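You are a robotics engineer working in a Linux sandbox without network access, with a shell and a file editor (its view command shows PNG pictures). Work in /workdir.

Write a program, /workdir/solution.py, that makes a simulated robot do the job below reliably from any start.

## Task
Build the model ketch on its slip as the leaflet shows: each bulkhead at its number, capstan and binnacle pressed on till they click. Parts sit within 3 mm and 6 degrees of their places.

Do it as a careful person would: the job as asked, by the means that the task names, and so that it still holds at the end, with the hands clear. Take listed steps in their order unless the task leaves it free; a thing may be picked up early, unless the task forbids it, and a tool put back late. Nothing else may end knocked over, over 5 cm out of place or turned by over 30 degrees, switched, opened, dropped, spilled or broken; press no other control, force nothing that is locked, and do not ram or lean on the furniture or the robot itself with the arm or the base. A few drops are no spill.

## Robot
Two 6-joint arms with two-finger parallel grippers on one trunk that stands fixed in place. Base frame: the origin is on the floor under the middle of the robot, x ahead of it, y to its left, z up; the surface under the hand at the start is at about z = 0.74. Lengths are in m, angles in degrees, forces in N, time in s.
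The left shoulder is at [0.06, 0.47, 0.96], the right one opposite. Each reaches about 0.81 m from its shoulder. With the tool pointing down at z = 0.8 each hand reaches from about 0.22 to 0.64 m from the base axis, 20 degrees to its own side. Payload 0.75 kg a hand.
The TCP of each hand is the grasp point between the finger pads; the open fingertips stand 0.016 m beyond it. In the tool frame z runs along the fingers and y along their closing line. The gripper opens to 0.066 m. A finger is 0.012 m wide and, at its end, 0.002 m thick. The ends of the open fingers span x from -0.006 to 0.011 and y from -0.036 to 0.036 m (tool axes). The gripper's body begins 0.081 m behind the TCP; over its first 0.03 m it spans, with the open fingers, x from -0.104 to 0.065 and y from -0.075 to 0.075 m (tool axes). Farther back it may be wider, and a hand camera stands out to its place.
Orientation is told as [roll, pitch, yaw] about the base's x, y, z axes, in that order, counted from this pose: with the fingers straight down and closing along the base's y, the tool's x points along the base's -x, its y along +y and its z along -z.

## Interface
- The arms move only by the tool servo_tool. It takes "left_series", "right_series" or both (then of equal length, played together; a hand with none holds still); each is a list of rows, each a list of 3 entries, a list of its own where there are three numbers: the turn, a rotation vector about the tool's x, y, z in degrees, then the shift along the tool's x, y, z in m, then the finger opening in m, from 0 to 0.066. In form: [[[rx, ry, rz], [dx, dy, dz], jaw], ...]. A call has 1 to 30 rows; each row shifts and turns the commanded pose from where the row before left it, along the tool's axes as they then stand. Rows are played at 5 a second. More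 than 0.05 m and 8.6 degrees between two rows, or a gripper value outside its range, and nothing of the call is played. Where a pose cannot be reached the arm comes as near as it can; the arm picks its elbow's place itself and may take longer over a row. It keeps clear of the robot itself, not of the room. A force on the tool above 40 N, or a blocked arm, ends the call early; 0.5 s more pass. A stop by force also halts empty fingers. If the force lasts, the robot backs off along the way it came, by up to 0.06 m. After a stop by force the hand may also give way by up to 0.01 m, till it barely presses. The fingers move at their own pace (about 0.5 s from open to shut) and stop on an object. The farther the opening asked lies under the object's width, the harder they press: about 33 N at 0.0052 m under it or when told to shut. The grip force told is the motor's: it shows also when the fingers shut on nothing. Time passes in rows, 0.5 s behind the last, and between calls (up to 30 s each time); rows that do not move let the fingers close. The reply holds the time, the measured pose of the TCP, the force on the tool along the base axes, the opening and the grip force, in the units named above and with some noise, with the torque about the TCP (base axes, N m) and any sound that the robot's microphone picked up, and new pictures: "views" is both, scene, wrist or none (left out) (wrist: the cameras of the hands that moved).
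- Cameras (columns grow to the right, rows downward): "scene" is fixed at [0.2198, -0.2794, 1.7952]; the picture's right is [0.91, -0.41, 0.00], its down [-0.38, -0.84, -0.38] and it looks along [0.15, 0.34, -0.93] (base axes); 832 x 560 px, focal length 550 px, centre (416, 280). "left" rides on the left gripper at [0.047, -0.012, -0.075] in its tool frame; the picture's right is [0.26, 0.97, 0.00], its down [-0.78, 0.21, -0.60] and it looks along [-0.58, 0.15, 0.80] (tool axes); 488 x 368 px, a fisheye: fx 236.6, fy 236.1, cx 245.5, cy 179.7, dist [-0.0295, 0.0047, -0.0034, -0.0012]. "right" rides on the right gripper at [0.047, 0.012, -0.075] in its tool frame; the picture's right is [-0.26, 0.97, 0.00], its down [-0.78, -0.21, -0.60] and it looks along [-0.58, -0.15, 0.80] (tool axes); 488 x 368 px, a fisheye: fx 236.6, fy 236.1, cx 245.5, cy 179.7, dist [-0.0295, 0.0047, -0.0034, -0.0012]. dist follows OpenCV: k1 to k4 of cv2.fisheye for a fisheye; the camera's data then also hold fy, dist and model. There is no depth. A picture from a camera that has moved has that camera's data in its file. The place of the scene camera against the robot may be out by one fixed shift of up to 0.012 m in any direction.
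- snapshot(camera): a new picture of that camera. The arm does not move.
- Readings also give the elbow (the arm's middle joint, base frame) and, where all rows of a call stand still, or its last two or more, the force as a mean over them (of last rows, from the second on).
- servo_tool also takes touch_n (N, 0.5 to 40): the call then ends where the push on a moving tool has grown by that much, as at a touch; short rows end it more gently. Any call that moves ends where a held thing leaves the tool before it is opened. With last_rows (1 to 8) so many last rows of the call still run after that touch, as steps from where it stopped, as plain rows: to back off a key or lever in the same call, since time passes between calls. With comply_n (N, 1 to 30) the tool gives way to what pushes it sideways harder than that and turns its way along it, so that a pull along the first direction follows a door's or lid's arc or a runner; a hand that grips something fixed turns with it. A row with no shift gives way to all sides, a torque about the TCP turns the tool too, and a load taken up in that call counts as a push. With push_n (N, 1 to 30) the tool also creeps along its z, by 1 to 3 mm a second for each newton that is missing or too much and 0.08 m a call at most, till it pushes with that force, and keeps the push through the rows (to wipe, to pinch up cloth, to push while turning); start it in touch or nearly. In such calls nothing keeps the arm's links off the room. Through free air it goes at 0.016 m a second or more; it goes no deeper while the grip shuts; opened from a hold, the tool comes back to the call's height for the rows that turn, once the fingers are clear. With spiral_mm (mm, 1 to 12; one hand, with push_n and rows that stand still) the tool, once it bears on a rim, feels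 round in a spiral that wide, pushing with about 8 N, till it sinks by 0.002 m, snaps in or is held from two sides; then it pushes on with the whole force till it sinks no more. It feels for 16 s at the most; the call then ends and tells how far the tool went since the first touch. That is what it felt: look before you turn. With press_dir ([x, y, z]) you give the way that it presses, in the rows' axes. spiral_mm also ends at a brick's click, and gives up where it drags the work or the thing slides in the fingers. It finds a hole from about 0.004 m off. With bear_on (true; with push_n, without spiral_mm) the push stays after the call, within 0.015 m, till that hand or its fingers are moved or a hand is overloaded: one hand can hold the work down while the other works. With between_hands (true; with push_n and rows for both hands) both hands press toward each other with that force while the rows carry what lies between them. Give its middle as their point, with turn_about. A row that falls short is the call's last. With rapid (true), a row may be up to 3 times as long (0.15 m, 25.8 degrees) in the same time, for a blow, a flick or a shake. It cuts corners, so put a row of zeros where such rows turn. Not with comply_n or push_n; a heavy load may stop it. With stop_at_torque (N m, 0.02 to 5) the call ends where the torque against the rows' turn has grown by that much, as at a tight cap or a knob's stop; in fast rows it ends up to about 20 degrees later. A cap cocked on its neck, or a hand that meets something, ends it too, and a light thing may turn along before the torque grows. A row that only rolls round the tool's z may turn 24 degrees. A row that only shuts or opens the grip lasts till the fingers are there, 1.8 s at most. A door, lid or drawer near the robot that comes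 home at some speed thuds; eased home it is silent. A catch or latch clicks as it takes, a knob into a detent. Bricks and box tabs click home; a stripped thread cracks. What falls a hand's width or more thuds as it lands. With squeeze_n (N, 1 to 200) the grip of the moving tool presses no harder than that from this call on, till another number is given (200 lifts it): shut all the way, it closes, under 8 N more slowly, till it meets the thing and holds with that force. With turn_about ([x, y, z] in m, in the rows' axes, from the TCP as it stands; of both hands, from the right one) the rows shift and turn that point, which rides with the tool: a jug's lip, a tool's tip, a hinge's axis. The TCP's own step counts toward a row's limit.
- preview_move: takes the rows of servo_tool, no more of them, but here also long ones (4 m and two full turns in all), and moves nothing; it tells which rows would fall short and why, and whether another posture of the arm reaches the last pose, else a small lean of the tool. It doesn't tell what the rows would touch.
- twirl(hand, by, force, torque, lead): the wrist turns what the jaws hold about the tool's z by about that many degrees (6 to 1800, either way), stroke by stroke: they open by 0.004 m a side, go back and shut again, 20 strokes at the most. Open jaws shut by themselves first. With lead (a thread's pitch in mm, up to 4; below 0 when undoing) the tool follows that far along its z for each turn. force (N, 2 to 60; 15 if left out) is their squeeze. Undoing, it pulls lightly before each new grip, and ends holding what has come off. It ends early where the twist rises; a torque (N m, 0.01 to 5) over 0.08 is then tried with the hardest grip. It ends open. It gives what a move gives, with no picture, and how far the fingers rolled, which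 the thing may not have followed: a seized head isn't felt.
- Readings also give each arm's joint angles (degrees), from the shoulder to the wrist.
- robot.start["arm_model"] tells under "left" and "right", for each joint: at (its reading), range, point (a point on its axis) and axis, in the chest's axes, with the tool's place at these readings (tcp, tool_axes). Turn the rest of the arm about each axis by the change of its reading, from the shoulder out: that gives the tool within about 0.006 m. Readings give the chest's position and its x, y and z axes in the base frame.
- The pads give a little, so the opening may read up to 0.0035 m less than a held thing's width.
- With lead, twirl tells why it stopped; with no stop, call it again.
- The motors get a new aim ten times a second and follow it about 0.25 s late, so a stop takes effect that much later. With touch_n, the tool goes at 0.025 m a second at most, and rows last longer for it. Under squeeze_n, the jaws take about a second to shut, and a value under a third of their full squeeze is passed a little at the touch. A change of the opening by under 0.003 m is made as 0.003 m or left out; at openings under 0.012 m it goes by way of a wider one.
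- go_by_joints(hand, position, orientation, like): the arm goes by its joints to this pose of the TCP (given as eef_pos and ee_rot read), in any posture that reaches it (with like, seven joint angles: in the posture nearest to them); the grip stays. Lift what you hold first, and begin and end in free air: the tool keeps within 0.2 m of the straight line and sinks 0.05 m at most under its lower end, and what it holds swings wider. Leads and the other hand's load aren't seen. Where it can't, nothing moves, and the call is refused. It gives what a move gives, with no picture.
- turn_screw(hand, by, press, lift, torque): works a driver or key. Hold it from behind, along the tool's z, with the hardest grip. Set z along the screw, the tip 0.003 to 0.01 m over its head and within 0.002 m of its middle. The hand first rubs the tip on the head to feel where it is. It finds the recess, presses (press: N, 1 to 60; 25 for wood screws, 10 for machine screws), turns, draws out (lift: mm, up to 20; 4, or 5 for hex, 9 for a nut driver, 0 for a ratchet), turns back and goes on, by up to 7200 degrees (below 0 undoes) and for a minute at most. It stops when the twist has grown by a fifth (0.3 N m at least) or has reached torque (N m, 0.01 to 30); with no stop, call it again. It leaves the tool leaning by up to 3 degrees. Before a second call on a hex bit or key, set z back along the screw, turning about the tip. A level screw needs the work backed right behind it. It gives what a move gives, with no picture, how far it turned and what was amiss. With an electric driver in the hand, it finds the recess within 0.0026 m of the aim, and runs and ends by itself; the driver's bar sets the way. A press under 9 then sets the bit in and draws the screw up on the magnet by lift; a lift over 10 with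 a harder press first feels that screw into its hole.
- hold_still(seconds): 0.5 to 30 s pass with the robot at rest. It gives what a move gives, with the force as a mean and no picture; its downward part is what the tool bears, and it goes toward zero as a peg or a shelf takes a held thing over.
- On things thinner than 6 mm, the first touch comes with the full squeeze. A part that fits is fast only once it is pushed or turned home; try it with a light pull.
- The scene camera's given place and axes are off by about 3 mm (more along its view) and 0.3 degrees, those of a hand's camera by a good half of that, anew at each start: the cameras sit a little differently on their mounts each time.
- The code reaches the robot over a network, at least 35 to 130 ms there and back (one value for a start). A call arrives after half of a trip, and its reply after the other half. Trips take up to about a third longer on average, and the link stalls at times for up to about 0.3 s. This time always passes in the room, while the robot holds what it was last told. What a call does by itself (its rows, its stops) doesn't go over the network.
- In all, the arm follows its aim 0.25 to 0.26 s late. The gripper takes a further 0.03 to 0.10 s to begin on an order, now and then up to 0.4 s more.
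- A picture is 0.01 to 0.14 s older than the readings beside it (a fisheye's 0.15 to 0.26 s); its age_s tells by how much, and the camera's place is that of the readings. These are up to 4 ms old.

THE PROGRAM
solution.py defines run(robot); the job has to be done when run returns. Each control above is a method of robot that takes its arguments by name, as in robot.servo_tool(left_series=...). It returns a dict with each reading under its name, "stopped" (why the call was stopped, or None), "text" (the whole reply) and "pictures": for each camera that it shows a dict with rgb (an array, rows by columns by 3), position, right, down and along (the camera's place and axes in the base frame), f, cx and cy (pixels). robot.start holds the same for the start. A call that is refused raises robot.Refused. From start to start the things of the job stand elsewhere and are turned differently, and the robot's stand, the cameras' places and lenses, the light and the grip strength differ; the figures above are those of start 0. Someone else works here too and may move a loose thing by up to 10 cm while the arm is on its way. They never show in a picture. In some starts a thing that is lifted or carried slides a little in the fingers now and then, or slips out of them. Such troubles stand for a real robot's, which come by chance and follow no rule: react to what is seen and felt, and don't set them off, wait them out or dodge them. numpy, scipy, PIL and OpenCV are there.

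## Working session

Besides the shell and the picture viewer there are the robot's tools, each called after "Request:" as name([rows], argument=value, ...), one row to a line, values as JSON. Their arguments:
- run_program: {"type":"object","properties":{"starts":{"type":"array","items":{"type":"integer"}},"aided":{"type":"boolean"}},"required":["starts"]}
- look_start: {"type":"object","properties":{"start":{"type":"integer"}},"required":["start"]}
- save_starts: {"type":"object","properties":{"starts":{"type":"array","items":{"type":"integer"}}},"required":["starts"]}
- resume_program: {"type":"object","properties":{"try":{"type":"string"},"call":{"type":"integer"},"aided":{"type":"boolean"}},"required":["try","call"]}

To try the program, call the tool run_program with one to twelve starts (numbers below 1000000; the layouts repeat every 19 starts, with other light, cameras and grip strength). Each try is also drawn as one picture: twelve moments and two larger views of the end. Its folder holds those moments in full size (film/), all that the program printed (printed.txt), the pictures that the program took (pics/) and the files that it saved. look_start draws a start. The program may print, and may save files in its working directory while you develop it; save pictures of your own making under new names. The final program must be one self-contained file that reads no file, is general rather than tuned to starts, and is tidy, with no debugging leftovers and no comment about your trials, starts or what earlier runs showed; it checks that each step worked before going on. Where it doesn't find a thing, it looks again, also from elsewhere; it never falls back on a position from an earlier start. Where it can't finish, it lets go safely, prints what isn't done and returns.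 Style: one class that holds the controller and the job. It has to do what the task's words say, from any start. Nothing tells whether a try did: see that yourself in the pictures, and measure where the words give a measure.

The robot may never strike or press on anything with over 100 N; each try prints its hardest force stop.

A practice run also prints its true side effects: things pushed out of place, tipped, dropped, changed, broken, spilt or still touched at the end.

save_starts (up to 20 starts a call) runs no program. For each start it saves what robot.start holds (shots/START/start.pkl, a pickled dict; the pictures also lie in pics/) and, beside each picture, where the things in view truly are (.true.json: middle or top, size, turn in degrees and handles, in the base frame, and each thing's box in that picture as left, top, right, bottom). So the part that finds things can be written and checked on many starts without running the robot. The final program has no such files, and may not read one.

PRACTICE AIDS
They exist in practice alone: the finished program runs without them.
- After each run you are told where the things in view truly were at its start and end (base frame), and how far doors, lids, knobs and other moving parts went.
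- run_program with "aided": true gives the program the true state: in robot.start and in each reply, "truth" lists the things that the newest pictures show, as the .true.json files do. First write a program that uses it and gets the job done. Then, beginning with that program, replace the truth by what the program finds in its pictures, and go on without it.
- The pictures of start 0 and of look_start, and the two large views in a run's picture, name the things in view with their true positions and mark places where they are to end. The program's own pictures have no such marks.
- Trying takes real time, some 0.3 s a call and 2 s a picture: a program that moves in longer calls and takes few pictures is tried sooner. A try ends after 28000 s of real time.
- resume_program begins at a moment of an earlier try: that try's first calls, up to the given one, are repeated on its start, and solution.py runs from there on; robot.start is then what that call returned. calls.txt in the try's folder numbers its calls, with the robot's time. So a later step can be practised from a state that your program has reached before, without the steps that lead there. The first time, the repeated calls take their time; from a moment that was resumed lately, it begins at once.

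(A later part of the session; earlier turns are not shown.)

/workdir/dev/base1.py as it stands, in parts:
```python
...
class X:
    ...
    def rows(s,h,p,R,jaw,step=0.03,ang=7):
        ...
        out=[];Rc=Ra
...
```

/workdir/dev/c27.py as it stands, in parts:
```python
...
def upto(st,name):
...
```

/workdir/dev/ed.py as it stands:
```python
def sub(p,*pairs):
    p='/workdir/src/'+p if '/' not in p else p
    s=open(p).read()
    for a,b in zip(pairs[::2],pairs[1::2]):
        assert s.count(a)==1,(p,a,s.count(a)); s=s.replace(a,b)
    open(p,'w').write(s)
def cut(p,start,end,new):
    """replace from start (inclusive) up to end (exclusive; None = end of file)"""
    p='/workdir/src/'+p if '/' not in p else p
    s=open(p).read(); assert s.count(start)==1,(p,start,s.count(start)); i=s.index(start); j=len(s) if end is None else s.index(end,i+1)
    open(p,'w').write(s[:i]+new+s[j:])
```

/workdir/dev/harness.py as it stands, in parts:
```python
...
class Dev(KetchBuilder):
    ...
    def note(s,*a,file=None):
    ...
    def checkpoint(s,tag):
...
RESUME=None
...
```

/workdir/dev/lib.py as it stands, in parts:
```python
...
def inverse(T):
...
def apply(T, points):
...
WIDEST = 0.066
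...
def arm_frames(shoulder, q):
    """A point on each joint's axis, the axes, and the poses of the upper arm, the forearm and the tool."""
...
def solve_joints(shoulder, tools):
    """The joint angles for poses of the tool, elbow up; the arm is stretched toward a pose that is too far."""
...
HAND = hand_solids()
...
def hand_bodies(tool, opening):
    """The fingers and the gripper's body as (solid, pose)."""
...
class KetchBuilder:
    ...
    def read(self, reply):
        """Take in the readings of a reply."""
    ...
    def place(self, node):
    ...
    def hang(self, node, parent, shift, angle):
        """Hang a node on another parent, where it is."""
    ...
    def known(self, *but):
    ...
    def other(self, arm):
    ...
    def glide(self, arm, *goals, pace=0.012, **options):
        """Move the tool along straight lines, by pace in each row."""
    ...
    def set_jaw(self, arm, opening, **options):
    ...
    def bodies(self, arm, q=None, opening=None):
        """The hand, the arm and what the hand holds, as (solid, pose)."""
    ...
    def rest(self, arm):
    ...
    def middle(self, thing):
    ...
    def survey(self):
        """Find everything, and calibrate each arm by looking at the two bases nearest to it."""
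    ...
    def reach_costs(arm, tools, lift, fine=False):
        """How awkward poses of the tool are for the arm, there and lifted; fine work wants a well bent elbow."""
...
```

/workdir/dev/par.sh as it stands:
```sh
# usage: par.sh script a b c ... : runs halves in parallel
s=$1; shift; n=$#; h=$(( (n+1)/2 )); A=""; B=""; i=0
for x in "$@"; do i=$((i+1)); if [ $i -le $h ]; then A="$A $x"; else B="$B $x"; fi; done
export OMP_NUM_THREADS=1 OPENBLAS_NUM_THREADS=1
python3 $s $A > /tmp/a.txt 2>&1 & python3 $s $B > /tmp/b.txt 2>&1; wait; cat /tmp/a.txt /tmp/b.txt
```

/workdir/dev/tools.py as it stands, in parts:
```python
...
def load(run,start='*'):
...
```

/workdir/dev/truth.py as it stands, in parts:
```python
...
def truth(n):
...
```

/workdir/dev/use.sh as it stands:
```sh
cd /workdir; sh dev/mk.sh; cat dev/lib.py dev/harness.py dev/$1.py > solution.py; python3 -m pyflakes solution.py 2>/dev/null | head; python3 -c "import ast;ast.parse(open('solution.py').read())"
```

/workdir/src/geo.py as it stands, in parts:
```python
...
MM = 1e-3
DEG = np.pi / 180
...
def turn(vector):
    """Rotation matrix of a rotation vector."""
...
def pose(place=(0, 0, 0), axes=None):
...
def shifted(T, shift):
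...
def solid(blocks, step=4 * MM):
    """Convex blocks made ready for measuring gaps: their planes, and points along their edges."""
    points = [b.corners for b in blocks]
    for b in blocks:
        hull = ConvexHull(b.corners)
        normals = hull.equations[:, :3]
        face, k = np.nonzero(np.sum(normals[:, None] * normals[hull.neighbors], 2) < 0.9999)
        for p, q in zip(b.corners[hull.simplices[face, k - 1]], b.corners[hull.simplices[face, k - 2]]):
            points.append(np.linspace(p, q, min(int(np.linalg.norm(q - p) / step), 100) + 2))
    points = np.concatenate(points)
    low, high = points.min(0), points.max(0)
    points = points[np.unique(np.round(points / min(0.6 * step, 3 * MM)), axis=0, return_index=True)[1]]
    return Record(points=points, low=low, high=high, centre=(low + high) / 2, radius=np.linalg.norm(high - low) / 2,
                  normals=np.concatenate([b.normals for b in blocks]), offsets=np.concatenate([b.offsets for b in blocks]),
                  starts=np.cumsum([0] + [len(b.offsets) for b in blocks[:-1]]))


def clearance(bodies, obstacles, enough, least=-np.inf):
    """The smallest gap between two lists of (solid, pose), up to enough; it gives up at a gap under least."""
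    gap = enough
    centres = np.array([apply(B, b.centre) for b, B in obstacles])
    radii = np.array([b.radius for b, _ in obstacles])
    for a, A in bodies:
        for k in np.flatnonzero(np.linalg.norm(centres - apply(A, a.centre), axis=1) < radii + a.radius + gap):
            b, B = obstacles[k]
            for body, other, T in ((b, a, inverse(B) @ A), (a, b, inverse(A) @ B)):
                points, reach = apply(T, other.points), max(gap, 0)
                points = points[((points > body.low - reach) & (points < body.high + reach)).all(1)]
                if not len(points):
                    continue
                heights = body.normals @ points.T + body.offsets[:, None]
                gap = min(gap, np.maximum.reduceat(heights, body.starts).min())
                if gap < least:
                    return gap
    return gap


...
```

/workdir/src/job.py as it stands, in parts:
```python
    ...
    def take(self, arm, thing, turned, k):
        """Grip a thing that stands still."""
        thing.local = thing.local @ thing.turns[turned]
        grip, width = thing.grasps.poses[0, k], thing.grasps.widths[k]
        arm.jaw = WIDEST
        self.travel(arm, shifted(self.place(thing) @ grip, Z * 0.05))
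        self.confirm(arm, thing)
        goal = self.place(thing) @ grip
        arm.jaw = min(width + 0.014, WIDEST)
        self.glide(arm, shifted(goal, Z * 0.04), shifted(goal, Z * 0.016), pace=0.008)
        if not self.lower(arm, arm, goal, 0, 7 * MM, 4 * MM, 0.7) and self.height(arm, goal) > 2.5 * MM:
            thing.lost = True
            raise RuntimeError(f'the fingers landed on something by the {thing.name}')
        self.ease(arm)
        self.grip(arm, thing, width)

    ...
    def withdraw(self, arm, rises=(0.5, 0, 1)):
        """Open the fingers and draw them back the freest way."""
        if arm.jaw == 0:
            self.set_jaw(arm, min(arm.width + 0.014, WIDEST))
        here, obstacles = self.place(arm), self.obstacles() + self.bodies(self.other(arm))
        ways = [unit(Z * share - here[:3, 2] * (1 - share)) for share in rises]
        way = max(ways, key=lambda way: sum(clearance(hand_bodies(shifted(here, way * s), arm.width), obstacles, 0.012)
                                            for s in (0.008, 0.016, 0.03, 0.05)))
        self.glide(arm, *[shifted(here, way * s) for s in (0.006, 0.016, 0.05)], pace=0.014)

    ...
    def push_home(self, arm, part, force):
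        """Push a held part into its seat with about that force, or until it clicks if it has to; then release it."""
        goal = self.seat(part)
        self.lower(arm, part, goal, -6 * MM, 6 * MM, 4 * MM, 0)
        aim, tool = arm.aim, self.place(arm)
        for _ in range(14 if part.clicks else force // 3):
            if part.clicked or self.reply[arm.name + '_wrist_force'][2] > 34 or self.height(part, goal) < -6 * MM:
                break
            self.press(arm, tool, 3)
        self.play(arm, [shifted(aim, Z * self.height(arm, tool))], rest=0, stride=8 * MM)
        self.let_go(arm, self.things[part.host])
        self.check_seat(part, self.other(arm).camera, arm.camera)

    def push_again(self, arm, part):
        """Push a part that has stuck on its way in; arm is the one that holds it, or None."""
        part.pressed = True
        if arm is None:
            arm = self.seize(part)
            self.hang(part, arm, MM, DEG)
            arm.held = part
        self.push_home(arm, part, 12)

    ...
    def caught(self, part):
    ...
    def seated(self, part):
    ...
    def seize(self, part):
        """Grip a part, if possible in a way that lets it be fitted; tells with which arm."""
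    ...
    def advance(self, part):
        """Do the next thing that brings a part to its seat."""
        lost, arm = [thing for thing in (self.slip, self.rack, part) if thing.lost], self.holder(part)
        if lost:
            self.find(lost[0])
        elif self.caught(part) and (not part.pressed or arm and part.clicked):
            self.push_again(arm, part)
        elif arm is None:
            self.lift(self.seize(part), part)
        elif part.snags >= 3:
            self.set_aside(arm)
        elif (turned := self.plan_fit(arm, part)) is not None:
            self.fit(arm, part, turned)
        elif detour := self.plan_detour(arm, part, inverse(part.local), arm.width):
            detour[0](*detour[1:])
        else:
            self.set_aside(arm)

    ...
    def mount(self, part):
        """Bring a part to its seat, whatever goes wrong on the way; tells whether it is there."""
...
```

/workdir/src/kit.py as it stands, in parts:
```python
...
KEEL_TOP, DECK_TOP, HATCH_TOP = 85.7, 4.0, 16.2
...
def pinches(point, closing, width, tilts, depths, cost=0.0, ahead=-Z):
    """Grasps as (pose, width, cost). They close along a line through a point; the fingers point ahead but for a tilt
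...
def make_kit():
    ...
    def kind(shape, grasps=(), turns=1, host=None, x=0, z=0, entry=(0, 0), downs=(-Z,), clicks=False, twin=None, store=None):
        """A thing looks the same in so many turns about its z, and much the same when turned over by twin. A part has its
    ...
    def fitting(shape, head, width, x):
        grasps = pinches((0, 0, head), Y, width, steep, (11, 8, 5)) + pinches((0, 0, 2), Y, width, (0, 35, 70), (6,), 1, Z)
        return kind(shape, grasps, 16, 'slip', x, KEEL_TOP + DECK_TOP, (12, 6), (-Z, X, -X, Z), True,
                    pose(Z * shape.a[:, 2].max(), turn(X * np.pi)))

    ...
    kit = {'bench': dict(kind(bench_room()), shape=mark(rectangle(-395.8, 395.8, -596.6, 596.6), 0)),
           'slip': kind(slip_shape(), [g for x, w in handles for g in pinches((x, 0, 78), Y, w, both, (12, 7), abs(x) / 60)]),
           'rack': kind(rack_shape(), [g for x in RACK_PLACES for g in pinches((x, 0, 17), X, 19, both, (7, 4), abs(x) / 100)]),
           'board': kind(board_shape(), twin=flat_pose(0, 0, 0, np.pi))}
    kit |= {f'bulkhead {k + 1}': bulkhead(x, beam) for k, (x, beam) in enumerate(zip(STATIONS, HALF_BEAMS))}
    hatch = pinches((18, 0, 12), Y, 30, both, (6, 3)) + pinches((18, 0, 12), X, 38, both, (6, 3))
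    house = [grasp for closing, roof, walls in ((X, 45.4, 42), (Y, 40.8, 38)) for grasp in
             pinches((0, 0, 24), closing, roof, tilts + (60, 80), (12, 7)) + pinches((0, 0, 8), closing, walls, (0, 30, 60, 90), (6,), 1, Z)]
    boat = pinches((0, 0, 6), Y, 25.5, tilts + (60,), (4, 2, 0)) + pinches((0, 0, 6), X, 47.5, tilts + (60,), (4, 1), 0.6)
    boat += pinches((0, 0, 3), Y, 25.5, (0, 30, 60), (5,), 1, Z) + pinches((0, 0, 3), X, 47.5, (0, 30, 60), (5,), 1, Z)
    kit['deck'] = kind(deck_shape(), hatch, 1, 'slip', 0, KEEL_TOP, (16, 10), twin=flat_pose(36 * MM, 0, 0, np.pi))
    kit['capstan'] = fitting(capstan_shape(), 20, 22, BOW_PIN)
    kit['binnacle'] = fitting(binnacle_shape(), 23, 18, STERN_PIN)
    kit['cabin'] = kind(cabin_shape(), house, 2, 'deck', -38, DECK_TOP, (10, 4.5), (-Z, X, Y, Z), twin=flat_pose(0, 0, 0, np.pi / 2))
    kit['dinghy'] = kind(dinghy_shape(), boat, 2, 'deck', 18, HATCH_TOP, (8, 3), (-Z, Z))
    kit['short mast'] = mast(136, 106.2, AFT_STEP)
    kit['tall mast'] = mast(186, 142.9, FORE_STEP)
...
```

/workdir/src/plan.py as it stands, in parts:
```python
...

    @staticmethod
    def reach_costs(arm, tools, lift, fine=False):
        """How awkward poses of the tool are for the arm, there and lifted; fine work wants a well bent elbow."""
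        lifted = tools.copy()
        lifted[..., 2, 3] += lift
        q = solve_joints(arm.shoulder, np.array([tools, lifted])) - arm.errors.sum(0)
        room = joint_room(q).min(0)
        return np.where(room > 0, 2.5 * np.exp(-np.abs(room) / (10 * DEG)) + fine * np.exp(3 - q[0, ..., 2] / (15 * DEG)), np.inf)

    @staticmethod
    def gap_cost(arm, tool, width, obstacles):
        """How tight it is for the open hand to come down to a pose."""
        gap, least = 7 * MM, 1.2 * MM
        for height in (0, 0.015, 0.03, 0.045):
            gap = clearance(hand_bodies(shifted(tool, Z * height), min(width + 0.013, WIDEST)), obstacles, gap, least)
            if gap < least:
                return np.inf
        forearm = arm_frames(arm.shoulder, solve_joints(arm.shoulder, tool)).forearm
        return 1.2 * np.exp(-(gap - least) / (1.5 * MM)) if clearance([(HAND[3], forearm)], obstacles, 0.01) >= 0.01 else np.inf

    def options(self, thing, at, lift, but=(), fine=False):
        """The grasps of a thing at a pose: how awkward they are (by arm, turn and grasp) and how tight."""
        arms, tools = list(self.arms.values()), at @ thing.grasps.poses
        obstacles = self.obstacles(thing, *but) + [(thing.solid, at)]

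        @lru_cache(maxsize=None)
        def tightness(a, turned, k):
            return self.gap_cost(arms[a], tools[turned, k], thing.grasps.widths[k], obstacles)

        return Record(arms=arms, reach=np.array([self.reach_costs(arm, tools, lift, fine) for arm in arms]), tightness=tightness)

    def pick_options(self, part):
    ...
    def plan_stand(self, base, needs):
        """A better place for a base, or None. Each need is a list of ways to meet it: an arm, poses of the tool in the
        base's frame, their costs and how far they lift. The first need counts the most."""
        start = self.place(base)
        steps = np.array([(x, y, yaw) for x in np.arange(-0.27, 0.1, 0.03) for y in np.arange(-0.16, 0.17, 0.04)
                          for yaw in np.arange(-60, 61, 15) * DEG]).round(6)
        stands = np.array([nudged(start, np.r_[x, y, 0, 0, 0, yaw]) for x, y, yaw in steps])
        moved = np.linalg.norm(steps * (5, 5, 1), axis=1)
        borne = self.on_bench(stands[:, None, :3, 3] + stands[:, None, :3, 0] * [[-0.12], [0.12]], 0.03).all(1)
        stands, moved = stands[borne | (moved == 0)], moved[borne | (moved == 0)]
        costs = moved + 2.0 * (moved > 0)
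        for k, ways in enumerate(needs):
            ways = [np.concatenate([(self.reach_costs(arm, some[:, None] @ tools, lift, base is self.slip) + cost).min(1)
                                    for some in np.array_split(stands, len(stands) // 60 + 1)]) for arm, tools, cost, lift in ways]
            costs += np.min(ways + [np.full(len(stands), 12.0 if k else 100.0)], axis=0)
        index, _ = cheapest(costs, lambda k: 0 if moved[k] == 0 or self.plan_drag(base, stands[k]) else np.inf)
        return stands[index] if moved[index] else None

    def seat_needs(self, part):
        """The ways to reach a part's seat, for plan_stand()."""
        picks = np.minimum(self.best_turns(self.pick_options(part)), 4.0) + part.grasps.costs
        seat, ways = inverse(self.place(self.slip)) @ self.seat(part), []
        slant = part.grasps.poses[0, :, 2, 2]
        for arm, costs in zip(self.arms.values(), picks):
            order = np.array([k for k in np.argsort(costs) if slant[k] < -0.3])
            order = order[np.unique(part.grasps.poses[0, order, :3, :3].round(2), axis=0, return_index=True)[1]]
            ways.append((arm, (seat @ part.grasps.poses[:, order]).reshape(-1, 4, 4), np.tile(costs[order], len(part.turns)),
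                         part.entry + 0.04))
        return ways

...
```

```bash
cd /workdir/dev; sed -n 91,100p ../src/geo.py; cat > p1.py <<'E'
from ed import *
cut('geo.py','''    return Record(points=points, low=low, high=high,''','''

def clearance''','''    planes = [np.r_[np.c_[b.normals, b.offsets], sides[(sides[:, :3] @ b.normals.T).max(1) < 0.95]] for b in blocks
              for sides in [np.r_[np.c_[np.eye(3), -b.corners.max(0)], np.c_[-np.eye(3), b.corners.min(0)]]]]
    return Record(points=points, low=low, high=high, centre=(low + high) / 2, radius=np.linalg.norm(high - low) / 2,
                  normals=np.concatenate(planes)[:, :3], offsets=np.concatenate(planes)[:, 3],
                  starts=np.cumsum([0] + [len(some) for some in planes[:-1]]))
''')
cut('plan.py','''    @staticmethod
    def gap_cost''','''    def options''','''    @staticmethod
    def opening(tool, width, obstacles):
        """How far to open the fingers for coming down to a pose, and the gap that this leaves."""
        ways = []
        for opening in min(width + 0.014, WIDEST), width + 0.008:
            gap = 7 * MM
            for height in (0, 0.015, 0.03, 0.045):
                gap = clearance(hand_bodies(shifted(tool, Z * height), opening), obstacles, gap, MM) if gap > MM else 0
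            ways.append((gap, opening))
            if gap > 2.5 * MM:
                break
        gap, opening = max(ways)
        return opening, gap

    def gap_cost(self, arm, tool, width, obstacles):
        """How tight it is for the open hand to come down to a pose."""
        opening, gap = self.opening(tool, width, obstacles)
        if gap <= MM or clearance([(HAND[3], arm_frames(arm.shoulder, solve_joints(arm.shoulder, tool)).forearm)], obstacles, 0.01) < 0.01:
            return np.inf
        return 1.4 * np.exp((MM - gap) / (1.5 * MM)) + (opening < width + 0.01)

''')
sub('plan.py','''        return np.where(room > 0, 2.5 * np.exp(-np.abs(room) / (10 * DEG)) + fine * np.exp(3 - q[0, ..., 2] / (15 * DEG)), np.inf)''',
'''        costs = 2.5 * np.exp(-np.abs(room) / (10 * DEG)) + fine * np.exp(3.5 - q[0, ..., 2] / (15 * DEG))
        return np.where((room > 0) & (tools[..., 2, 2] < 1.1 - fine), costs, np.inf)''',
'''self.pick_options(part)), 4.0)''','''self.pick_options(part)), 6.0)''',
'''12.0 if k else 100.0''','''14.0 if k else 100.0''')
sub('kit.py','''        grasps = pinches((0, 0, head), Y, width, steep, (11, 8, 5)) + pinches((0, 0, 2), Y, width, (0, 35, 70), (6,), 1, Z)
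        return kind(shape, grasps, 16, 'slip', x, KEEL_TOP + DECK_TOP, (12, 6), (-Z, X, -X, Z), True,
                    pose(Z * shape.a[:, 2].max(), turn(X * np.pi)))''',
'''        height = shape.a[:, 2].max() / MM
        grasps = pinches((0, 0, head), Y, width, steep, (11, 8, 5)) + pinches((0, 0, 2), Y, width, (0, 35, 70), (6,), 1, Z)
        grasps += pinches((0, 0, height / 2), Z, height, (0, 25, -25), (6, 3.5), 1, -X)
        return kind(shape, grasps, 16, 'slip', x, KEEL_TOP + DECK_TOP, (12, 6), (-Z, X, -X, Z), True, pose(Z * height * MM, turn(X * np.pi)))''',
'''(4, 2, 0)) + pinches((0, 0, 6), X, 47.5, tilts + (60,), (4, 1), 0.6)''','''(4, 2, 0)) + pinches((0, 0, 6), X, 47.5, tilts + (60,), (4, 1, -3), 0.6)
    boat += pinches((0, 0, 9), Y, 24, tilts, (0,), 2)''')
sub('job.py','''        arm.jaw = min(width + 0.014, WIDEST)
        self.glide(arm, shifted(goal, Z * 0.04)''','''        arm.jaw, _ = self.opening(goal, width, self.obstacles())
        self.glide(arm, shifted(goal, Z * 0.04)''',
'''        if arm.jaw == 0:
            self.set_jaw(arm, min(arm.width + 0.014, WIDEST))
        here, obstacles = self.place(arm), self.obstacles() + self.bodies(self.other(arm))
''','''        here, obstacles = self.place(arm), self.obstacles() + self.bodies(self.other(arm))
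        if arm.jaw == 0:
            self.set_jaw(arm, self.opening(here, arm.width + 2 * MM, obstacles)[0])
''')
E
PYTHONPATH=. python3 p1.py; cd ..; sh dev/mk.sh; grep -n "def restore" -A14 dev/tools.py; tail -5 runs/023_start6/log.txt; cd dev; sh par.sh t4.py 0 1 2 3 4 5 7 8 9 10 11 12 13 14 15 16 17 18
```

```text
def block(points):
    points = np.asarray(points, float) * MM
    planes = ConvexHull(points).equations
    planes = planes[np.unique(planes.round(5), axis=0, return_index=True)[1]]
    centre = (points.min(0) + points.max(0)) / 2
    return Record(corners=points, normals=planes[:, :3], offsets=planes[:, 3], centre=centre,
                  radius=np.linalg.norm(points - centre, axis=1).max())


def piece(a, b, n1, n2, sharp, blocks=()):
116:def restore(path):
117-    K=KetchBuilder.__new__(KetchBuilder); n,st=pickle.load(open(path,'rb')); vars(K).update(st)
118-    for nm,k in make_kit().items():
119-        vars(K.things[nm]).update(k)
120-        for f in('pressed','snags'): vars(K.things[nm]).setdefault(f,0)
121-    return K
  File "solution.py", line 1446, in find
    raise LookupError(f'the {thing.name} is nowhere to be seen')
LookupError: the binnacle is nowhere to be seen

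[56] calls 56 pictures 23 sim 175 real 547 cpu 53
Still running in the background as job /tmp/bash_jobs.1000/b9a3acdc215b (pid 15811).
```

```bash
cat /tmp/a.txt /tmp/b.txt; cd /workdir; cat runs/023_start6/log.txt | cut -c1-150 | head -60; python3 - <<'E'
import pickle
T=pickle.load(open('/workdir/runs/023_start6/truth.pkl','rb'))
for k in('binnacle','capstan','short mast','tall mast','board'): print(k,{a:b for a,b in T.get(k,{}).items() if a in('centre','yaw','tilt','size')})
E
```

```text
0 [slip -21,4,0] b1:l0.1+0.4 b2:l0.2+0.3 b3:l0.5+0.3 b4:l0.4+0.2 b5:l0.1+0.3 b6:l0.2+0.3 b7:l0.1+0.1 [slip 6,-8,45] deck:r0.9+1.8(q64) capst:r0.2+0.7 binna:r0.2+1.0 cabin:r0.1+1.4 dingh:NONE!! short:r0.1+1.2 tall :r0.2+1.1 34s
1 [slip -18,4,-15] b1:l0.1+0.4 b2:l0.2+0.4 b3:l0.2+0.4 b4:l0.5+0.3 b5:l0.1+0.4 b6:l0.2+0.3 b7:l0.1+0.3 [slip -3,-4,30] deck:r0.4+1.0 capst:r0.1+0.3 binna:r2.7>put_down cabin:r0.1+0.6 dingh:r0.2+0.8 short:r0.2+1.1 tall :r0.4+0.6 64s
2 [slip -15,0,-30] b1:l0.1+0.3 b2:l0.2+0.4 b3:l0.3+0.4 b4:l0.3+0.2 b5:l0.1+0.4 b6:l0.1+0.5 b7:l0.1+0.7 [slip -3,-4,15] deck:r0.6+1.0 capst:r0.5+1.7 binna:NONE!! cabin:r0.1+0.5 dingh:r1.6+0.8 short:r0.4+0.6 tall :r0.3+0.9 37s
3 [slip -15,8,-15] b1:l0.1+0.3 b2:l0.2+0.4 b3:l0.5+0.4 b4:l0.4+0.3 b5:l0.1+0.3 b6:l0.3+0.3 b7:l0.1+0.2 [slip -6,-8,15] deck:r0.4+1.0 capst:r0.2+0.2 binna:r1.3>hand_over cabin:r0.1+0.7 dingh:r0.1+0.7 short:r0.3+1.0 tall :r0.4+0.6 86s
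4 [slip -21,8,-15] b1:l0.1+0.3 b2:l0.2+0.4 b3:l0.5+0.4 b4:l0.3+0.3 b5:l0.1+0.3 b6:l0.3+0.3 b7:l0.1+0.2 [slip -3,-8,30] deck:r0.3+0.9 capst:r0.1+0.3 binna:NONE!! cabin:r0.4+1.1 dingh:r0.2+0.7 short:r0.2+1.0 tall :r0.4+0.6 39s
5 [slip -18,0,-15] b1:l0.1+0.7 b2:l1.0+0.6 b3:l0.1+0.4 [rack -6,0,15] b4:l0.4+0.3 b5:l0.2+0.5 b6:l0.1+0.6 b7:l0.1+0.4 [slip -3,0,30] deck:r1.1+2.4(q52) capst:r0.6+1.1 binna:r2.2>hand_over cabin:r0.8+4.7(q38) dingh:r0.4+2.1(q59) short:r0.3+1.9(q59) tall :r0.3+1.1 77s
7 b1:l0.1+1.5(q64) b2:l0.1+0.9 b3:l0.4+0.6 b4:l0.2+0.3 b5:l0.1+0.4 b6:l0.4+0.4 b7:l0.1+0.3 [slip -15,0,0] deck:r0.7+1.1 capst:r0.2+0.3 binna:r1.5>hand_over cabin:r0.2+0.8 dingh:r0.2+0.9 short:r0.2+1.3 tall :r0.2+0.8 83s
8 [slip -12,4,-15] b1:l0.1+0.3 b2:l0.1+0.4 b3:l0.6+0.4 b4:l0.2+0.2 b5:l0.1+0.3 b6:l0.3+0.3 b7:l0.1+0.1 [slip -6,-4,0] deck:r0.6+1.8(q56) capst:r1.9+1.3 binna:r2.2>put_down cabin:r0.2+1.2 dingh:r0.2+0.9 short:r0.2+1.6 tall :r0.3+0.8 82s
9 [slip -18,4,-15] b1:l0.1+0.4 b2:l0.1+0.4 b3:l0.3+0.4 b4:l0.2+0.3 b5:l0.1+0.4 b6:l0.3+0.3 b7:l0.1+0.3 [slip -3,-4,30] deck:r0.4+1.1(q63) capst:r0.2+0.2 binna:r3.9+1.8(q63) cabin:r0.2+0.8 dingh:r0.5+0.8 short:r0.2+1.2 tall :r0.2+0.8 40s
10 [slip -18,4,-15] b1:l0.1+0.4 b2:l0.5+0.4 b3:l0.1+0.4 [rack -6,0,0] b4:l0.4+0.3 b5:l0.1+0.3 b6:l0.2+0.4 b7:l0.1+0.2 [slip 0,-8,15] deck:r0.6+1.1 capst:r0.1+0.3 binna:r0.2>hand_over cabin:r0.1+0.8 dingh:r0.8+0.8 short:r0.3+1.2 tall :r0.3+0.9 88s
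11 [slip -15,4,-15] b1:l0.1+0.4 b2:l0.2+0.4 b3:l0.3+0.4 b4:l0.5+0.3 b5:l0.1+0.4 b6:l0.2+0.3 b7:l0.1+0.3 [slip -6,-4,15] deck:r0.3+1.2(q61) capst:r0.6+1.2 binna:r0.4>hand_over cabin:r0.5+0.8 dingh:r0.8+0.8 short:r0.2+1.2 tall :r0.4+0.6 100s
12 [slip -15,4,-15] b1:l0.1+0.4 b2:l0.2+0.4 b3:l0.3+0.4 b4:l0.5+0.4 b5:l0.1+0.4 b6:l0.2+0.4 b7:l0.1+0.3 [slip -3,-4,30] deck:r0.3+1.0 capst:r0.2+0.2 binna:r0.9>hand_over cabin:r0.2+0.9 dingh:r0.2+0.7 short:r0.2+1.1 tall :r0.3+0.8 54s
13 [slip -15,0,-30] b1:l0.1+0.4 b2:l0.3+0.4 b3:l0.1+0.4 b4:l0.8+0.3 b5:l0.1+0.4 b6:l0.1+0.3 b7:l0.2+0.3 [slip -3,0,15] deck:r0.7+4.6(q39) capst:r0.3+0.4 binna:r0.7>hand_over cabin:r0.8+1.5(q58) dingh:r0.3+1.1 short:r0.2+1.9(q60) tall :r0.2+1.0 114s
14 [slip -15,0,-45] b1:l0.1+0.6 b2:l0.2+0.5 b3:l0.2+0.4 b4:l0.5+0.2 b5:l0.1+0.4 b6:l0.1+0.5 b7:l0.1+0.3 [slip 9,-12,-60] deck:r0.3+0.9 capst:r1.0+0.9 binna:r0.5+1.2 cabin:r0.3+0.5 dingh:r0.1+0.6 short:r0.2+1.0 tall :r0.4+0.6 34s
15 b1:l0.2+1.5(q64) b2:l0.2+0.9 b3:l0.7+0.8 b4:l0.2+0.4 b5:l0.1+0.4 b6:l0.8+0.4 b7:l0.1+0.4 [slip -15,0,15] deck:r0.4+1.4(q58) capst:r0.1+0.3 binna:r2.2>hand_over cabin:r0.5+0.9(q65) dingh:r0.9+0.9 short:r0.2+1.2 tall :r0.2+0.8 64s
16 [slip -15,4,0] b1:l0.1+0.4 b2:l0.3+0.4 b3:l0.3+0.4 b4:l0.8+0.3 b5:l0.1+0.3 b6:l0.2+0.3 b7:l0.2+0.2 [slip -3,-4,15] deck:r0.7+1.8(q60) capst:r0.2+1.0 binna:r0.2>hand_over cabin:r0.2+1.5(q56) dingh:r2.7+1.0 short:r0.2+1.5 tall :r0.2+1.0 111s
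17 [slip -18,4,-15] b1:l0.1+0.5 b2:l0.2+0.4 b3:l0.3+0.3 b4:l0.4+0.3 b5:l0.1+0.3 b6:l0.1+0.3 b7:l0.1+0.2 [slip 0,-4,15] deck:r0.3+1.0 capst:r0.1+0.2 binna:r0.7>put_down cabin:r0.1+0.6 dingh:r0.2+0.7 short:r0.2+1.1 tall :r0.4+0.6 83s
[4] REPLY servo_tool None ['the left upper arm leant on something, up to 10 N']
[5] found bench (0.640 0.045 0.740 y-0 t0)  1s
[5] found slip (0.496 0.032 0.740 y-87 t0) [-2.9  1.7 -0.1] 2s
[5] found board (0.448 -0.289 0.740 y-1 t0) [-3.9  7.3 -0. ] 2s
[5] found rack (0.482 0.375 0.740 y-0 t0) [-3.8  0.1  0.2] 2s
[6] REPLY servo_tool None ['the left upper arm leant on something, up to 10 N']
[23] examine rec capstan rec (0.433 -0.376 0.771 y146 t0)
[27] found capstan (0.436 -0.376 0.748 y-21 t0) [3.4 4.4 0.1] 29s
[27] examine rec binnacle rec (0.594 -0.400 0.774 y4 t0)
[30] REPLY servo_tool None ['the left upper arm leant on something, up to 9 N']
[31] REPLY servo_tool None ['the left upper arm leant on something, up to 15 N']
[32] REPLY servo_tool None ['the left upper arm leant on something, up to 16 N']
[33] examine rec binnacle rec (0.594 -0.401 0.758 y-7 t90)
[34] REPLY servo_tool None ['the left upper arm leant on something, up to 18 N']
[36] REPLY servo_tool None ['the left upper arm leant on something, up to 23 N']
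[38] REPLY servo_tool None ['the left upper arm leant on something, up to 24 N']
[39] examine rec binnacle rec (0.456 -0.006 0.758 y-139 t90)
[40] REPLY servo_tool None ['the left upper arm leant on something, up to 24 N']
[44] examine rec binnacle rec (0.475 -0.007 0.758 y-20 t90)
[56] Traceback (most recent call last):
  File "solution.py", line 2230, in run
    try: main(d)
         ~~~~^^^
  File "solution.py", line 2234, in main
    d.survey(); d.note('SURVEY sim %.0f'%d.reply['time_s'],[a.errors[0]/DEG for a in d.arms.values()])
    ~~~~~~~~^^
  File "solution.py", line 1602, in survey
    self.find(part, views)
    ~~~~~~~~~^^^^^^^^^^^^^
  File "solution.py", line 2179, in find
    t=time.process_time(); super().find(thing,*a); s.note('found',thing.name,brief(s.place(thing)),s.true_err(thing),'%.0fs'%(time.process_time()-t))
                           ~~~~~~~~~~~~^^^^^^^^^^
  File "solution.py", line 1446, in find
    raise LookupError(f'the {thing.name} is nowhere to be seen')
LookupError: the binnacle is nowhere to be seen

[56] calls 56 pictures 23 sim 175 real 547 cpu 53
binnacle {'centre': [0.605, -0.414, 0.753], 'size': [0.018, 0.018, 0.032], 'yaw': -61.0, 'tilt': 126}
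capstan {'centre': [0.433, -0.38, 0.761], 'size': [0.022, 0.022, 0.026], 'yaw': -91.0, 'tilt': 0}
short mast {'centre': [0.536, -0.365, 0.816], 'size': [0.017, 0.017, 0.136], 'yaw': -91.0, 'tilt': 0}
tall mast {'centre': [0.586, -0.366, 0.841], 'size': [0.017, 0.017, 0.186], 'yaw': -91.0, 'tilt': 0}
board {'centre': [0.452, -0.296, 0.755], 'size': [0.22, 0.33, 0.03], 'yaw': -91.0, 'tilt': 0}
```

```bash
cd /workdir; cat src/find.py
```

```text
    # ------------------------------------------------------------ finding things

    def overview(self, choice=0):
        """A picture of the scene camera with the arms swung out of its way; a later choice swings them elsewhere."""
        points = grid_points(np.arange(0.22, 0.65, 0.03), np.arange(-0.55, 0.6, 0.03), [TABLE])
        postures = [REST] + [UPRIGHT + np.r_[waist, 0, 0, 0, 0, 0] * DEG for waist in (-30, -60, -90)]
        eye = Record(pose=self.place(self.scene), screens=[])
        for arm in self.arms.values():
            free = [in_sight(eye, points, self.screens(arm, q)).mean() + 0.04 * q[0] for q in postures]
            q = postures[np.argsort(free)[-1 - choice]]
            if not arm.held and np.abs(self.joints(arm) - q).max() > 8 * DEG:
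                self.travel(arm, q)
        view = self.snap(self.scene)
        self.set_screens(view)
        return view

    def look(self, point, things=(), sights=(), ranges=(0.15, 0.2), arms=None):
        """A picture of a place from the nearest free hand that can take one."""
        arms = arms or sorted(self.arms.values(), key=lambda arm: np.linalg.norm(arm.shoulder - point))
        for ranges, arm in product((ranges, (0.24, 0.29, 0.35, 0.42)), arms):
            q = None if arm.held else self.viewpoint(arm, point, things, sights, ranges)
            if q is not None:
                arm.jaw = WIDEST
                self.travel(arm, q)
                view = self.snap(arm.camera)
                view.sight = self.sight(arm.camera, point)
                self.set_screens(view)
                self.observe(view, *self.landmarks(point))
                return view
        raise RuntimeError('no camera has a place to look from')

    def landmarks(self, point):
        """The bases near a point, the nearest first."""
        bases = [(np.linalg.norm(self.middle(base) - point), base) for base in (self.slip, self.rack, self.board) if not base.lost]
        return [base for distance, base in sorted(bases, key=lambda pair: pair[0]) if distance < 0.33]

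    def find(self, thing, views=()):
        """Search for a thing until it is measured again: in the pictures at hand, then in new ones from more and more places."""
        locate = self.locate_bench if thing is self.bench else self.locate_part if thing.host else self.locate_base
        places = [self.middle(thing)[:2]] * thing.known + [(0.4, y) for y in (-0.4, -0.15, 0.15, 0.4)]
        looks = [partial(self.look, np.r_[place, TABLE + 0.03], ranges=(0.26, 0.32)) for place in places if self.arms['left'].calibrated]
        thing.refuted = []
        for look in [None] * bool(views) + [self.overview, *looks, partial(self.overview, 1)]:
            try:
                if locate(thing, *([look()] if look else views)):
                    return
            except RuntimeError as trouble:
                print(f'looking for the {thing.name}: {trouble}')
                thing.lost = True
        raise LookupError(f'the {thing.name} is nowhere to be seen')

    def locate_bench(self, bench, view):
        """The bench stands square in front of the robot."""
        spread = play_of((0.025, 0.07, 0), Z * 0.5 * DEG)
        fits = [seek_shape(view, bench.shape, flat_pose(x, 0.05, TABLE, 0), spread) for x in np.arange(0.55, 0.81, 0.05)]
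        scores = coat_scores([view], bench.coats, np.array([fit.pose for fit in fits]))
        fit = fits[np.argmax(scores + [fit.merit for fit in fits])]
        if fit.share > 0.3:
            self.put(bench, None, fit.pose, (0.015, 0.015, 0.3 * MM), (0.05 * DEG, 0.05 * DEG, DEG))
            self.measure(view, bench, 0.3)
        return not bench.lost

    def bench_points(self, view, height):
        """Points at a height over that part of the bench where the view can show loose things."""
        points = grid_points(np.arange(0.1, 0.85, 0.004), np.arange(-0.65, 0.7, 0.004), [TABLE + height])
        x, y, _ = apply(inverse(self.place(self.bench)), points).T
        near = np.linalg.norm(points - view.pose[:3, 3], axis=1) < (0.45 if view.fisheye else 2)
        return points[(-0.4 < x) & (x < np.where(np.abs(y) < 0.27, -0.05, 0.08)) & (np.abs(y) < 0.595) & near]

    def key_spots(self, views, thing, key, points, count):
        taken = [apply(self.place(other), c.corners) for other in self.known(thing, self.bench) if not other.lost
                 for c in other.coats if alike(c.colour, key.colour)]
        return spots(views, key, points, taken, count) if len(points) else []

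    def level_pose(self, view, thing, height):
        """Where one picture shows a big thing that stands level at a height over the bench, or None."""
        seeds = [np.array(poses_at(point, key, [np.eye(3)], 36)) for key in thing.coats if key.key
                 for point in self.key_spots([view], thing, key, self.bench_points(view, height + key.centre[2]),
                                             90 if key.size > 0.1 else 6)]
        if not seeds:
            return None
        poses = np.array([poses[coat_scores([view], thing.coats, poses).argmax()] for poses in seeds])
        poses, _ = climb([view], thing, poses, play_of((0.012, 0.012, 0), Z * 4 * DEG), len(poses))
        poses = poses[distinct(thing, poses, 0.02, 8 * DEG)[:6]]
        poses = poses if thing.twin is None else np.r_[poses, poses[:3] @ thing.twin]
        others = self.shapes(self.root(thing), *self.riders(self.root(thing)))
        fits = [seek_shape(view, thing.shape, T, play_of((0.012, 0.012, 2 * MM), Z * 2.5 * DEG), others, 2) for T in poses]
        scores = coat_scores([view], thing.coats, np.array([fit.pose for fit in fits]))
        best = np.argmax(scores + [fit.merit for fit in fits])
        return fits[best].pose if fits[best].share > 0.45 and scores[best] > 0.4 else None

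    def locate_base(self, base, view):
        """A slip that is hidden under its deck is found by the deck. A rack keeps its way round."""
        guide = self.deck if self.deck.parent is base else base
        offset = inverse(self.place(base)) @ self.place(guide)
        T = self.level_pose(view, guide, offset[2, 3])
        if T is None:
            return False
        T = T @ inverse(offset)
        yaw = yaw_of(T) + np.pi * (base is self.rack and T[:3, 0] @ base.local[:3, 0] < 0)
        self.put(base, None, flat_pose(*T[:2, 3], TABLE, yaw), (0.015, 0.015, 0.3 * MM), (0.1 * DEG, 0.1 * DEG, 2 * DEG))
        self.observe(view, guide)
        return not self.arms['left'].calibrated or self.verify(guide)

    def guess_usual(self, view, part):
        """Suppose a part to be in its store, in its seat or lying level, if the picture suggests it."""
        base = self.things[part.store[0]] if part.store else None
        others = [other.local[:3, 3] for other in self.known(part) if other.parent is base and not other.lost]
        places = [(base, pose(place)) for place in np.multiply(part.store[1] if base else (), MM)
                  if not any(np.linalg.norm(place - other) < 0.01 for other in others)]
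        host = self.things[part.host]
        places += [(host, part.seat)] * (self.slip is self.root(host) and part.touched)
        if places:
            scores = coat_scores([view], part.coats, np.array([self.place(parent) @ local for parent, local in places]))
            if scores.max() > 0.15:
                self.put(part, *places[scores.argmax()], (0.6 * MM, 1.5 * MM, 0.5 * MM + 4 * MM * part.touched), DEG)
                return True
        T = self.level_pose(view, part, MAT * MM) if part is self.deck else None
        if T is not None:
            self.put(part, None, T, (0.01, 0.01, 3 * MM), 1.5 * DEG)
            self.measure(view, part)
        return T is not None

    def verify(self, thing):
        """Measure a thing from two sides; it counts as lost unless it shows."""
        sights, seen = [], []
        for _ in range(2):
            view = self.look(self.middle(thing), [thing], sights)
            sights.append(view.sight)
            seen.append(self.shows(view, thing))
        thing.lost = seen.count(True) <= seen.count(False)
        return not thing.lost

    def shows(self, view, thing):
        """Whether a picture shows a thing's edges and colours where it is supposed to be (None: out of sight)."""
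        seen = self.observe(view, thing)[thing.name]
        return seen and bool(thing.host is None or coat_scores([view], thing.coats, self.place(thing)[None])[0] > 0.15)

    def likely_places(self, view, part):
        """Where a picture suggests that a part lies, as (score, view, key, pose); parts are laid out on their board."""
        found, others = [], self.shapes(part)
        for key in (key for key in part.coats if key.key):
            for point in self.key_spots([view], part, key, self.bench_points(view, 0.018), 10):
                poses = np.array(poses_at(point, key, part.stances[:, :3, :3], 16))
                poses, scores = climb([view], part, poses, play_of((3 * MM, 3 * MM, 0), Z * 10 * DEG), 4)
                around = project(view, point + grid_points(*[np.linspace(-1, 1, 12) * (key.size + 0.025)] * 2, [0]))
                clutter = np.max([sample(colour_map(view, colour), around) for colour in (key.colour, 'yellow')], 0).mean()
                covered = not in_sight(view, np.array([[*point[:2], TABLE + 0.01]]), others)[0]
                astray = (np.abs(apply(inverse(self.place(self.board)), point)[:2]) > (0.21, 0.2)).any()
                doubt = 1.5 * max(clutter - (key.size / (key.size + 0.025)) ** 2 / 4, 0) + 0.3 * covered
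                if scores[0] - doubt > 0.2:
                    found.append((scores[0] - doubt - 0.5 * (astray and not part.touched), view, key, poses[0]))
        return found

    def locate_part(self, part, *views):
        if self.guess_usual(views[0], part) and self.verify(part):
            return True
        places = [place for view in views for place in self.likely_places(view, part)]
        for _, view, key, T in sorted(places, key=lambda place: -place[0])[:2 + len(views)]:
            point = apply(T, key.centre)
            if sum(np.linalg.norm(point - other) < 0.02 for other in part.refuted) < 2:
                part.refuted.append(point)
                if self.examine(view, part, key, T):
                    return True
        part.known = False
        return False

    def examine(self, first, part, key, T):
        """Look from two sides at what a first picture suggested, and fit the part there in any attitude."""
        point, views = apply(T, key.centre), []
        back = unit(first.pose[:3, 3] - point)
        around = grid_points(*[np.arange(-0.018, 0.019, 0.003)] * 2, [0])
        for heights in (np.arange(-0.018, 0.13 if part.touched else 0.03, 0.003), np.arange(-0.018, 0.019, 0.003)):
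            self.put(part, None, shifted(T, point - apply(T, key.centre)), 0.01, 10 * DEG)
            part.lost = True
            views.append(self.look(point, [part], [view.sight for view in views]))
            points = (point + around[:, None] + np.outer(heights, back / back[2])).reshape(-1, 3)
            found = self.key_spots([first, *views][-2:], part, key, points[points[:, 2] > TABLE], 1)
            if not found:
                return False
            point = found[0]
        fit = any_attitude(views, part, key, point, self.shapes(part))
        if fit.share > 0.33 and fit.score > 0.35:
            self.put(part, None, fit.pose, 2 * MM, 4 * DEG)
            part.lost = not self.measure(views[1], part, max(0.4, 1 - 1.2 * fit.share)).good
        return not part.lost

    def survey(self):
        """Find everything, and calibrate each arm by looking at the two bases nearest to it."""
        bases, views = [self.slip, self.board, self.rack], [self.overview()]
        for base in [self.bench] + bases:
            self.find(base, views)
        for part in self.parts:
            self.guess_usual(views[0], part)
        for arm in self.arms.values():
            for base in sorted(bases, key=lambda base: np.linalg.norm(self.middle(base) - arm.shoulder))[1::-1]:
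                sights = []
                for _ in range(2):
                    view = self.look(self.middle(base), [base], sights, (0.2, 0.26), [arm])
                    self.observe(view, *self.riders(base))
                    sights.append(view.sight)
                    views += [view] * (base is self.board)
            arm.calibrated = True
        for part in self.parts:
            if part.lost:
                self.find(part, views)

    @staticmethod
    def root(thing):
        """What a thing stands on in the end, short of the bench."""
        while thing.parent is not None and not hasattr(thing.parent, 'shoulder'):
            thing = thing.parent
        return thing
```

```bash
cat /tmp/b.txt | tail -1; cd /workdir/dev; cat > c28.py <<'E'
from c27 import *
for a in sys.argv[1:]:
  st,name=a.split(':'); K,p=upto(int(st),name); arm=K.arms['right']; at=K.place(p); print(a,'z',at[:3,2].round(2),at[:3,3].round(3),'on board',(apply(inverse(K.place(K.board)),K.middle(p))/MM).round())
  names=[t.name for t in K.known(p)]+['stand']; obs=K.obstacles(p)+[(p.solid,at)]; names.append('self'); rows=[]
  TT=at@p.grasps.poses; R=K.reach_costs(arm,TT,.07)
  for t,k in zip(*np.nonzero(np.isfinite(R)&(TT[...,2,2]<-.2))):
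    T=TT[t,k]
    g=[min(clearance(hand_bodies(shifted(T,Z*h),p.grasps.widths[k]+.008),[o],.004) for h in(0,.045)) if np.linalg.norm(o[1][:2,3]-T[:2,3])<.3 or n=='bench' else 1 for o,n in zip(obs,names)]
    rows.append((min(g),'%d/%d tilt %.0f w%.0f r%.1f down%.0f'%(t,k,np.degrees(np.arccos(-p.grasps.poses[0,k,2,2])),p.grasps.widths[k]/MM,R[t,k],np.degrees(np.arccos(-T[2,2]))),{n:float(round(x/MM,1)) for n,x in zip(names,g) if x<.003}))
  for r in sorted(rows,key=lambda r:-r[0])[:8]: print('  ',*r[1:])
E
sh par.sh c28.py 2:binnacle 4:binnacle 0:dinghy; python3 - <<'E'
import pickle,glob
for st in range(19):
    f=sorted(glob.glob(f'/workdir/runs/02[1345]_start{st}/truth.pkl'))
    T=pickle.load(open(f[0 if st==0 else -1],'rb'))
    print(st,*['%s t%d z%.0f'%(k[:4],T[k]['tilt'],T[k]['centre'][2]*1000-740) for k in('binnacle','capstan','dinghy','cabin')],sep='  ')
E
```

```text
18 b1:l0.1+0.7 b2:l0.1+0.6 b3:l0.5+0.6 b4:l0.2+0.4 b5:l0.1+0.6 b6:l0.3+0.7 b7:l0.1+0.5 [slip -3,-12,-60] deck:r0.3+0.7 capst:r0.1+0.3 binna:NONE!! cabin:r0.2+0.8 dingh:r0.2+0.6 short:r0.2+0.9 tall :r0.3+0.6 39s
2:binnacle z [ 0.97 -0.26  0.01] [ 0.503 -0.408  0.749] on board [  63. -123.   10.]
   3/75 tilt 90 w32 r0.2 down43 {'board': 2.0}
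   3/77 tilt 90 w32 r0.2 down43 {'bench': 1.7, 'board': 1.5}
   0/73 tilt 90 w32 r0.1 down25 {'bench': 2.8, 'board': 1.9, 'short mast': 0.5}
   0/71 tilt 90 w32 r0.1 down25 {'board': 0.5}
   1/67 tilt 90 w32 r0.1 down23 {'board': 0.2}
   2/75 tilt 90 w32 r0.1 down20 {'board': -0.1}
   3/76 tilt 90 w32 r0.2 down43 {'bench': -0.2, 'board': -0.1}
   0/72 tilt 90 w32 r0.1 down25 {'bench': 0.5, 'board': 0.7, 'short mast': -0.2}
4:binnacle z [-0.75  0.66 -0.02] [ 0.585 -0.423  0.747] on board [ 123. -124.    7.]
   8/65 tilt 110 w18 r1.3 down19 {'bench': -0.1}
   8/64 tilt 110 w18 r1.3 down19 {'bench': -1.1}
   13/73 tilt 90 w32 r0.4 down43 {'bench': 0.8, 'board': -2.3}
   14/69 tilt 90 w32 r0.3 down45 {'bench': 0.8, 'board': -2.4}
   13/71 tilt 90 w32 r0.4 down43 {'bench': -1.2, 'board': -2.7}
   14/67 tilt 90 w32 r0.3 down45 {'bench': -1.3, 'board': -2.8}
   14/72 tilt 90 w32 r0.3 down20 {'bench': -1.0, 'board': -2.9}
   15/75 tilt 90 w32 r0.3 down48 {'bench': -1.4, 'board': -2.9}
0:dinghy z [0.47 0.01 0.88] [ 0.627 -0.259  0.749] on board [174. -26.  16.]
   1/57 tilt 35 w48 r1.4 down7 {'board': 1.3, 'short mast': 1.8, 'tall mast': -6.2}
   1/58 tilt 35 w48 r1.3 down7 {'short mast': 1.9, 'tall mast': -6.3}
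   1/59 tilt 35 w48 r1.2 down7 {'short mast': 1.9, 'tall mast': -6.3}
   1/54 tilt 35 w48 r1.4 down7 {'tall mast': -13.5}
   1/68 tilt 60 w48 r0.8 down32 {'board': -0.8, 'short mast': -8.7, 'tall mast': -13.7}
   1/66 tilt 60 w48 r0.8 down32 {'board': -3.5, 'short mast': -8.7, 'tall mast': -14.2}
   1/67 tilt 60 w48 r0.8 down32 {'board': -2.3, 'short mast': -8.7, 'tall mast': -14.3}
   1/56 tilt 35 w48 r1.2 down7 {'tall mast': -14.4}
0  binn t0 z106  caps t0 z103  ding t25 z13  cabi t0 z103
1  binn t125 z13  caps t0 z21  ding t0 z16  cabi t0 z21
2  binn t90 z9  caps t90 z11  ding t23 z13  cabi t0 z21
3  binn t88 z9  caps t0 z13  ding t0 z16  cabi t0 z21
4  binn t90 z9  caps t0 z21  ding t0 z16  cabi t13 z18
5  binn t126 z13  caps t90 z11  ding t0 z16  cabi t12 z18
6  binn t126 z13  caps t0 z21  ding t20 z15  cabi t14 z19
7  binn t88 z17  caps t0 z21  ding t0 z16  cabi t0 z21
8  binn t112 z12  caps t90 z11  ding t0 z16  cabi t18 z20
9  binn t88 z9  caps t0 z21  ding t0 z16  cabi t0 z21
10  binn t90 z17  caps t0 z21  ding t0 z16  cabi t0 z21
11  binn t88 z9  caps t90 z11  ding t0 z16  cabi t15 z18
12  binn t90 z17  caps t0 z21  ding t0 z16  cabi t16 z19
13  binn t88 z9  caps t0 z13  ding t0 z16  cabi t14 z18
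14  binn t90 z17  caps t90 z11  ding t0 z16  cabi t12 z18
15  binn t87 z17  caps t0 z21  ding t0 z16  cabi t0 z13
16  binn t90 z17  caps t90 z11  ding t0 z16  cabi t0 z21
17  binn t88 z9  caps t0 z21  ding t0 z16  cabi t0 z21
18  binn t90 z9  caps t0 z21  ding t0 z16  cabi t0 z21
```

```bash
cd /workdir/dev; cat > p1.py <<'E'
from ed import *
sub('job.py','''        for _ in range(14 if part.clicks else force // 3):''','''        for _ in range(14 if part.clicks and (part.pressed or tool[2, 2] < -0.8) else force // 3):''',
'''        part.pressed = True
        if arm is None:
            arm = self.seize(part)
            self.hang(part, arm, MM, DEG)
            arm.held = part
        self.push_home(arm, part, 12)''','''        if arm is None:
            arm = self.seize(part)
            self.hang(part, arm, MM, DEG)
            arm.held, part.pressed = part, True
        self.push_home(arm, part, 12 if part.pressed else 3)''',
'''        elif self.caught(part) and (not part.pressed or arm and part.clicked):''','''        elif self.caught(part) and (arm or not part.pressed):''')
E
PYTHONPATH=. python3 p1.py; cat > m8.py <<'E'
def main(d):
    if not RESUME:
        d.survey(); d.note('SURVEY sim %.0f'%d.reply['time_s'],[a.errors[0]/DEG for a in d.arms.values()]); d.checkpoint('survey')
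    else: d.read(d.robot.start)
    for p in d.parts[7:]:
        if (p.lost or not d.seated(p)) and not d.mount(p): break
    for a in d.arms.values(): d.rest(a)
E
cd ..; sh dev/use.sh m8
```

```text
(no output)
```

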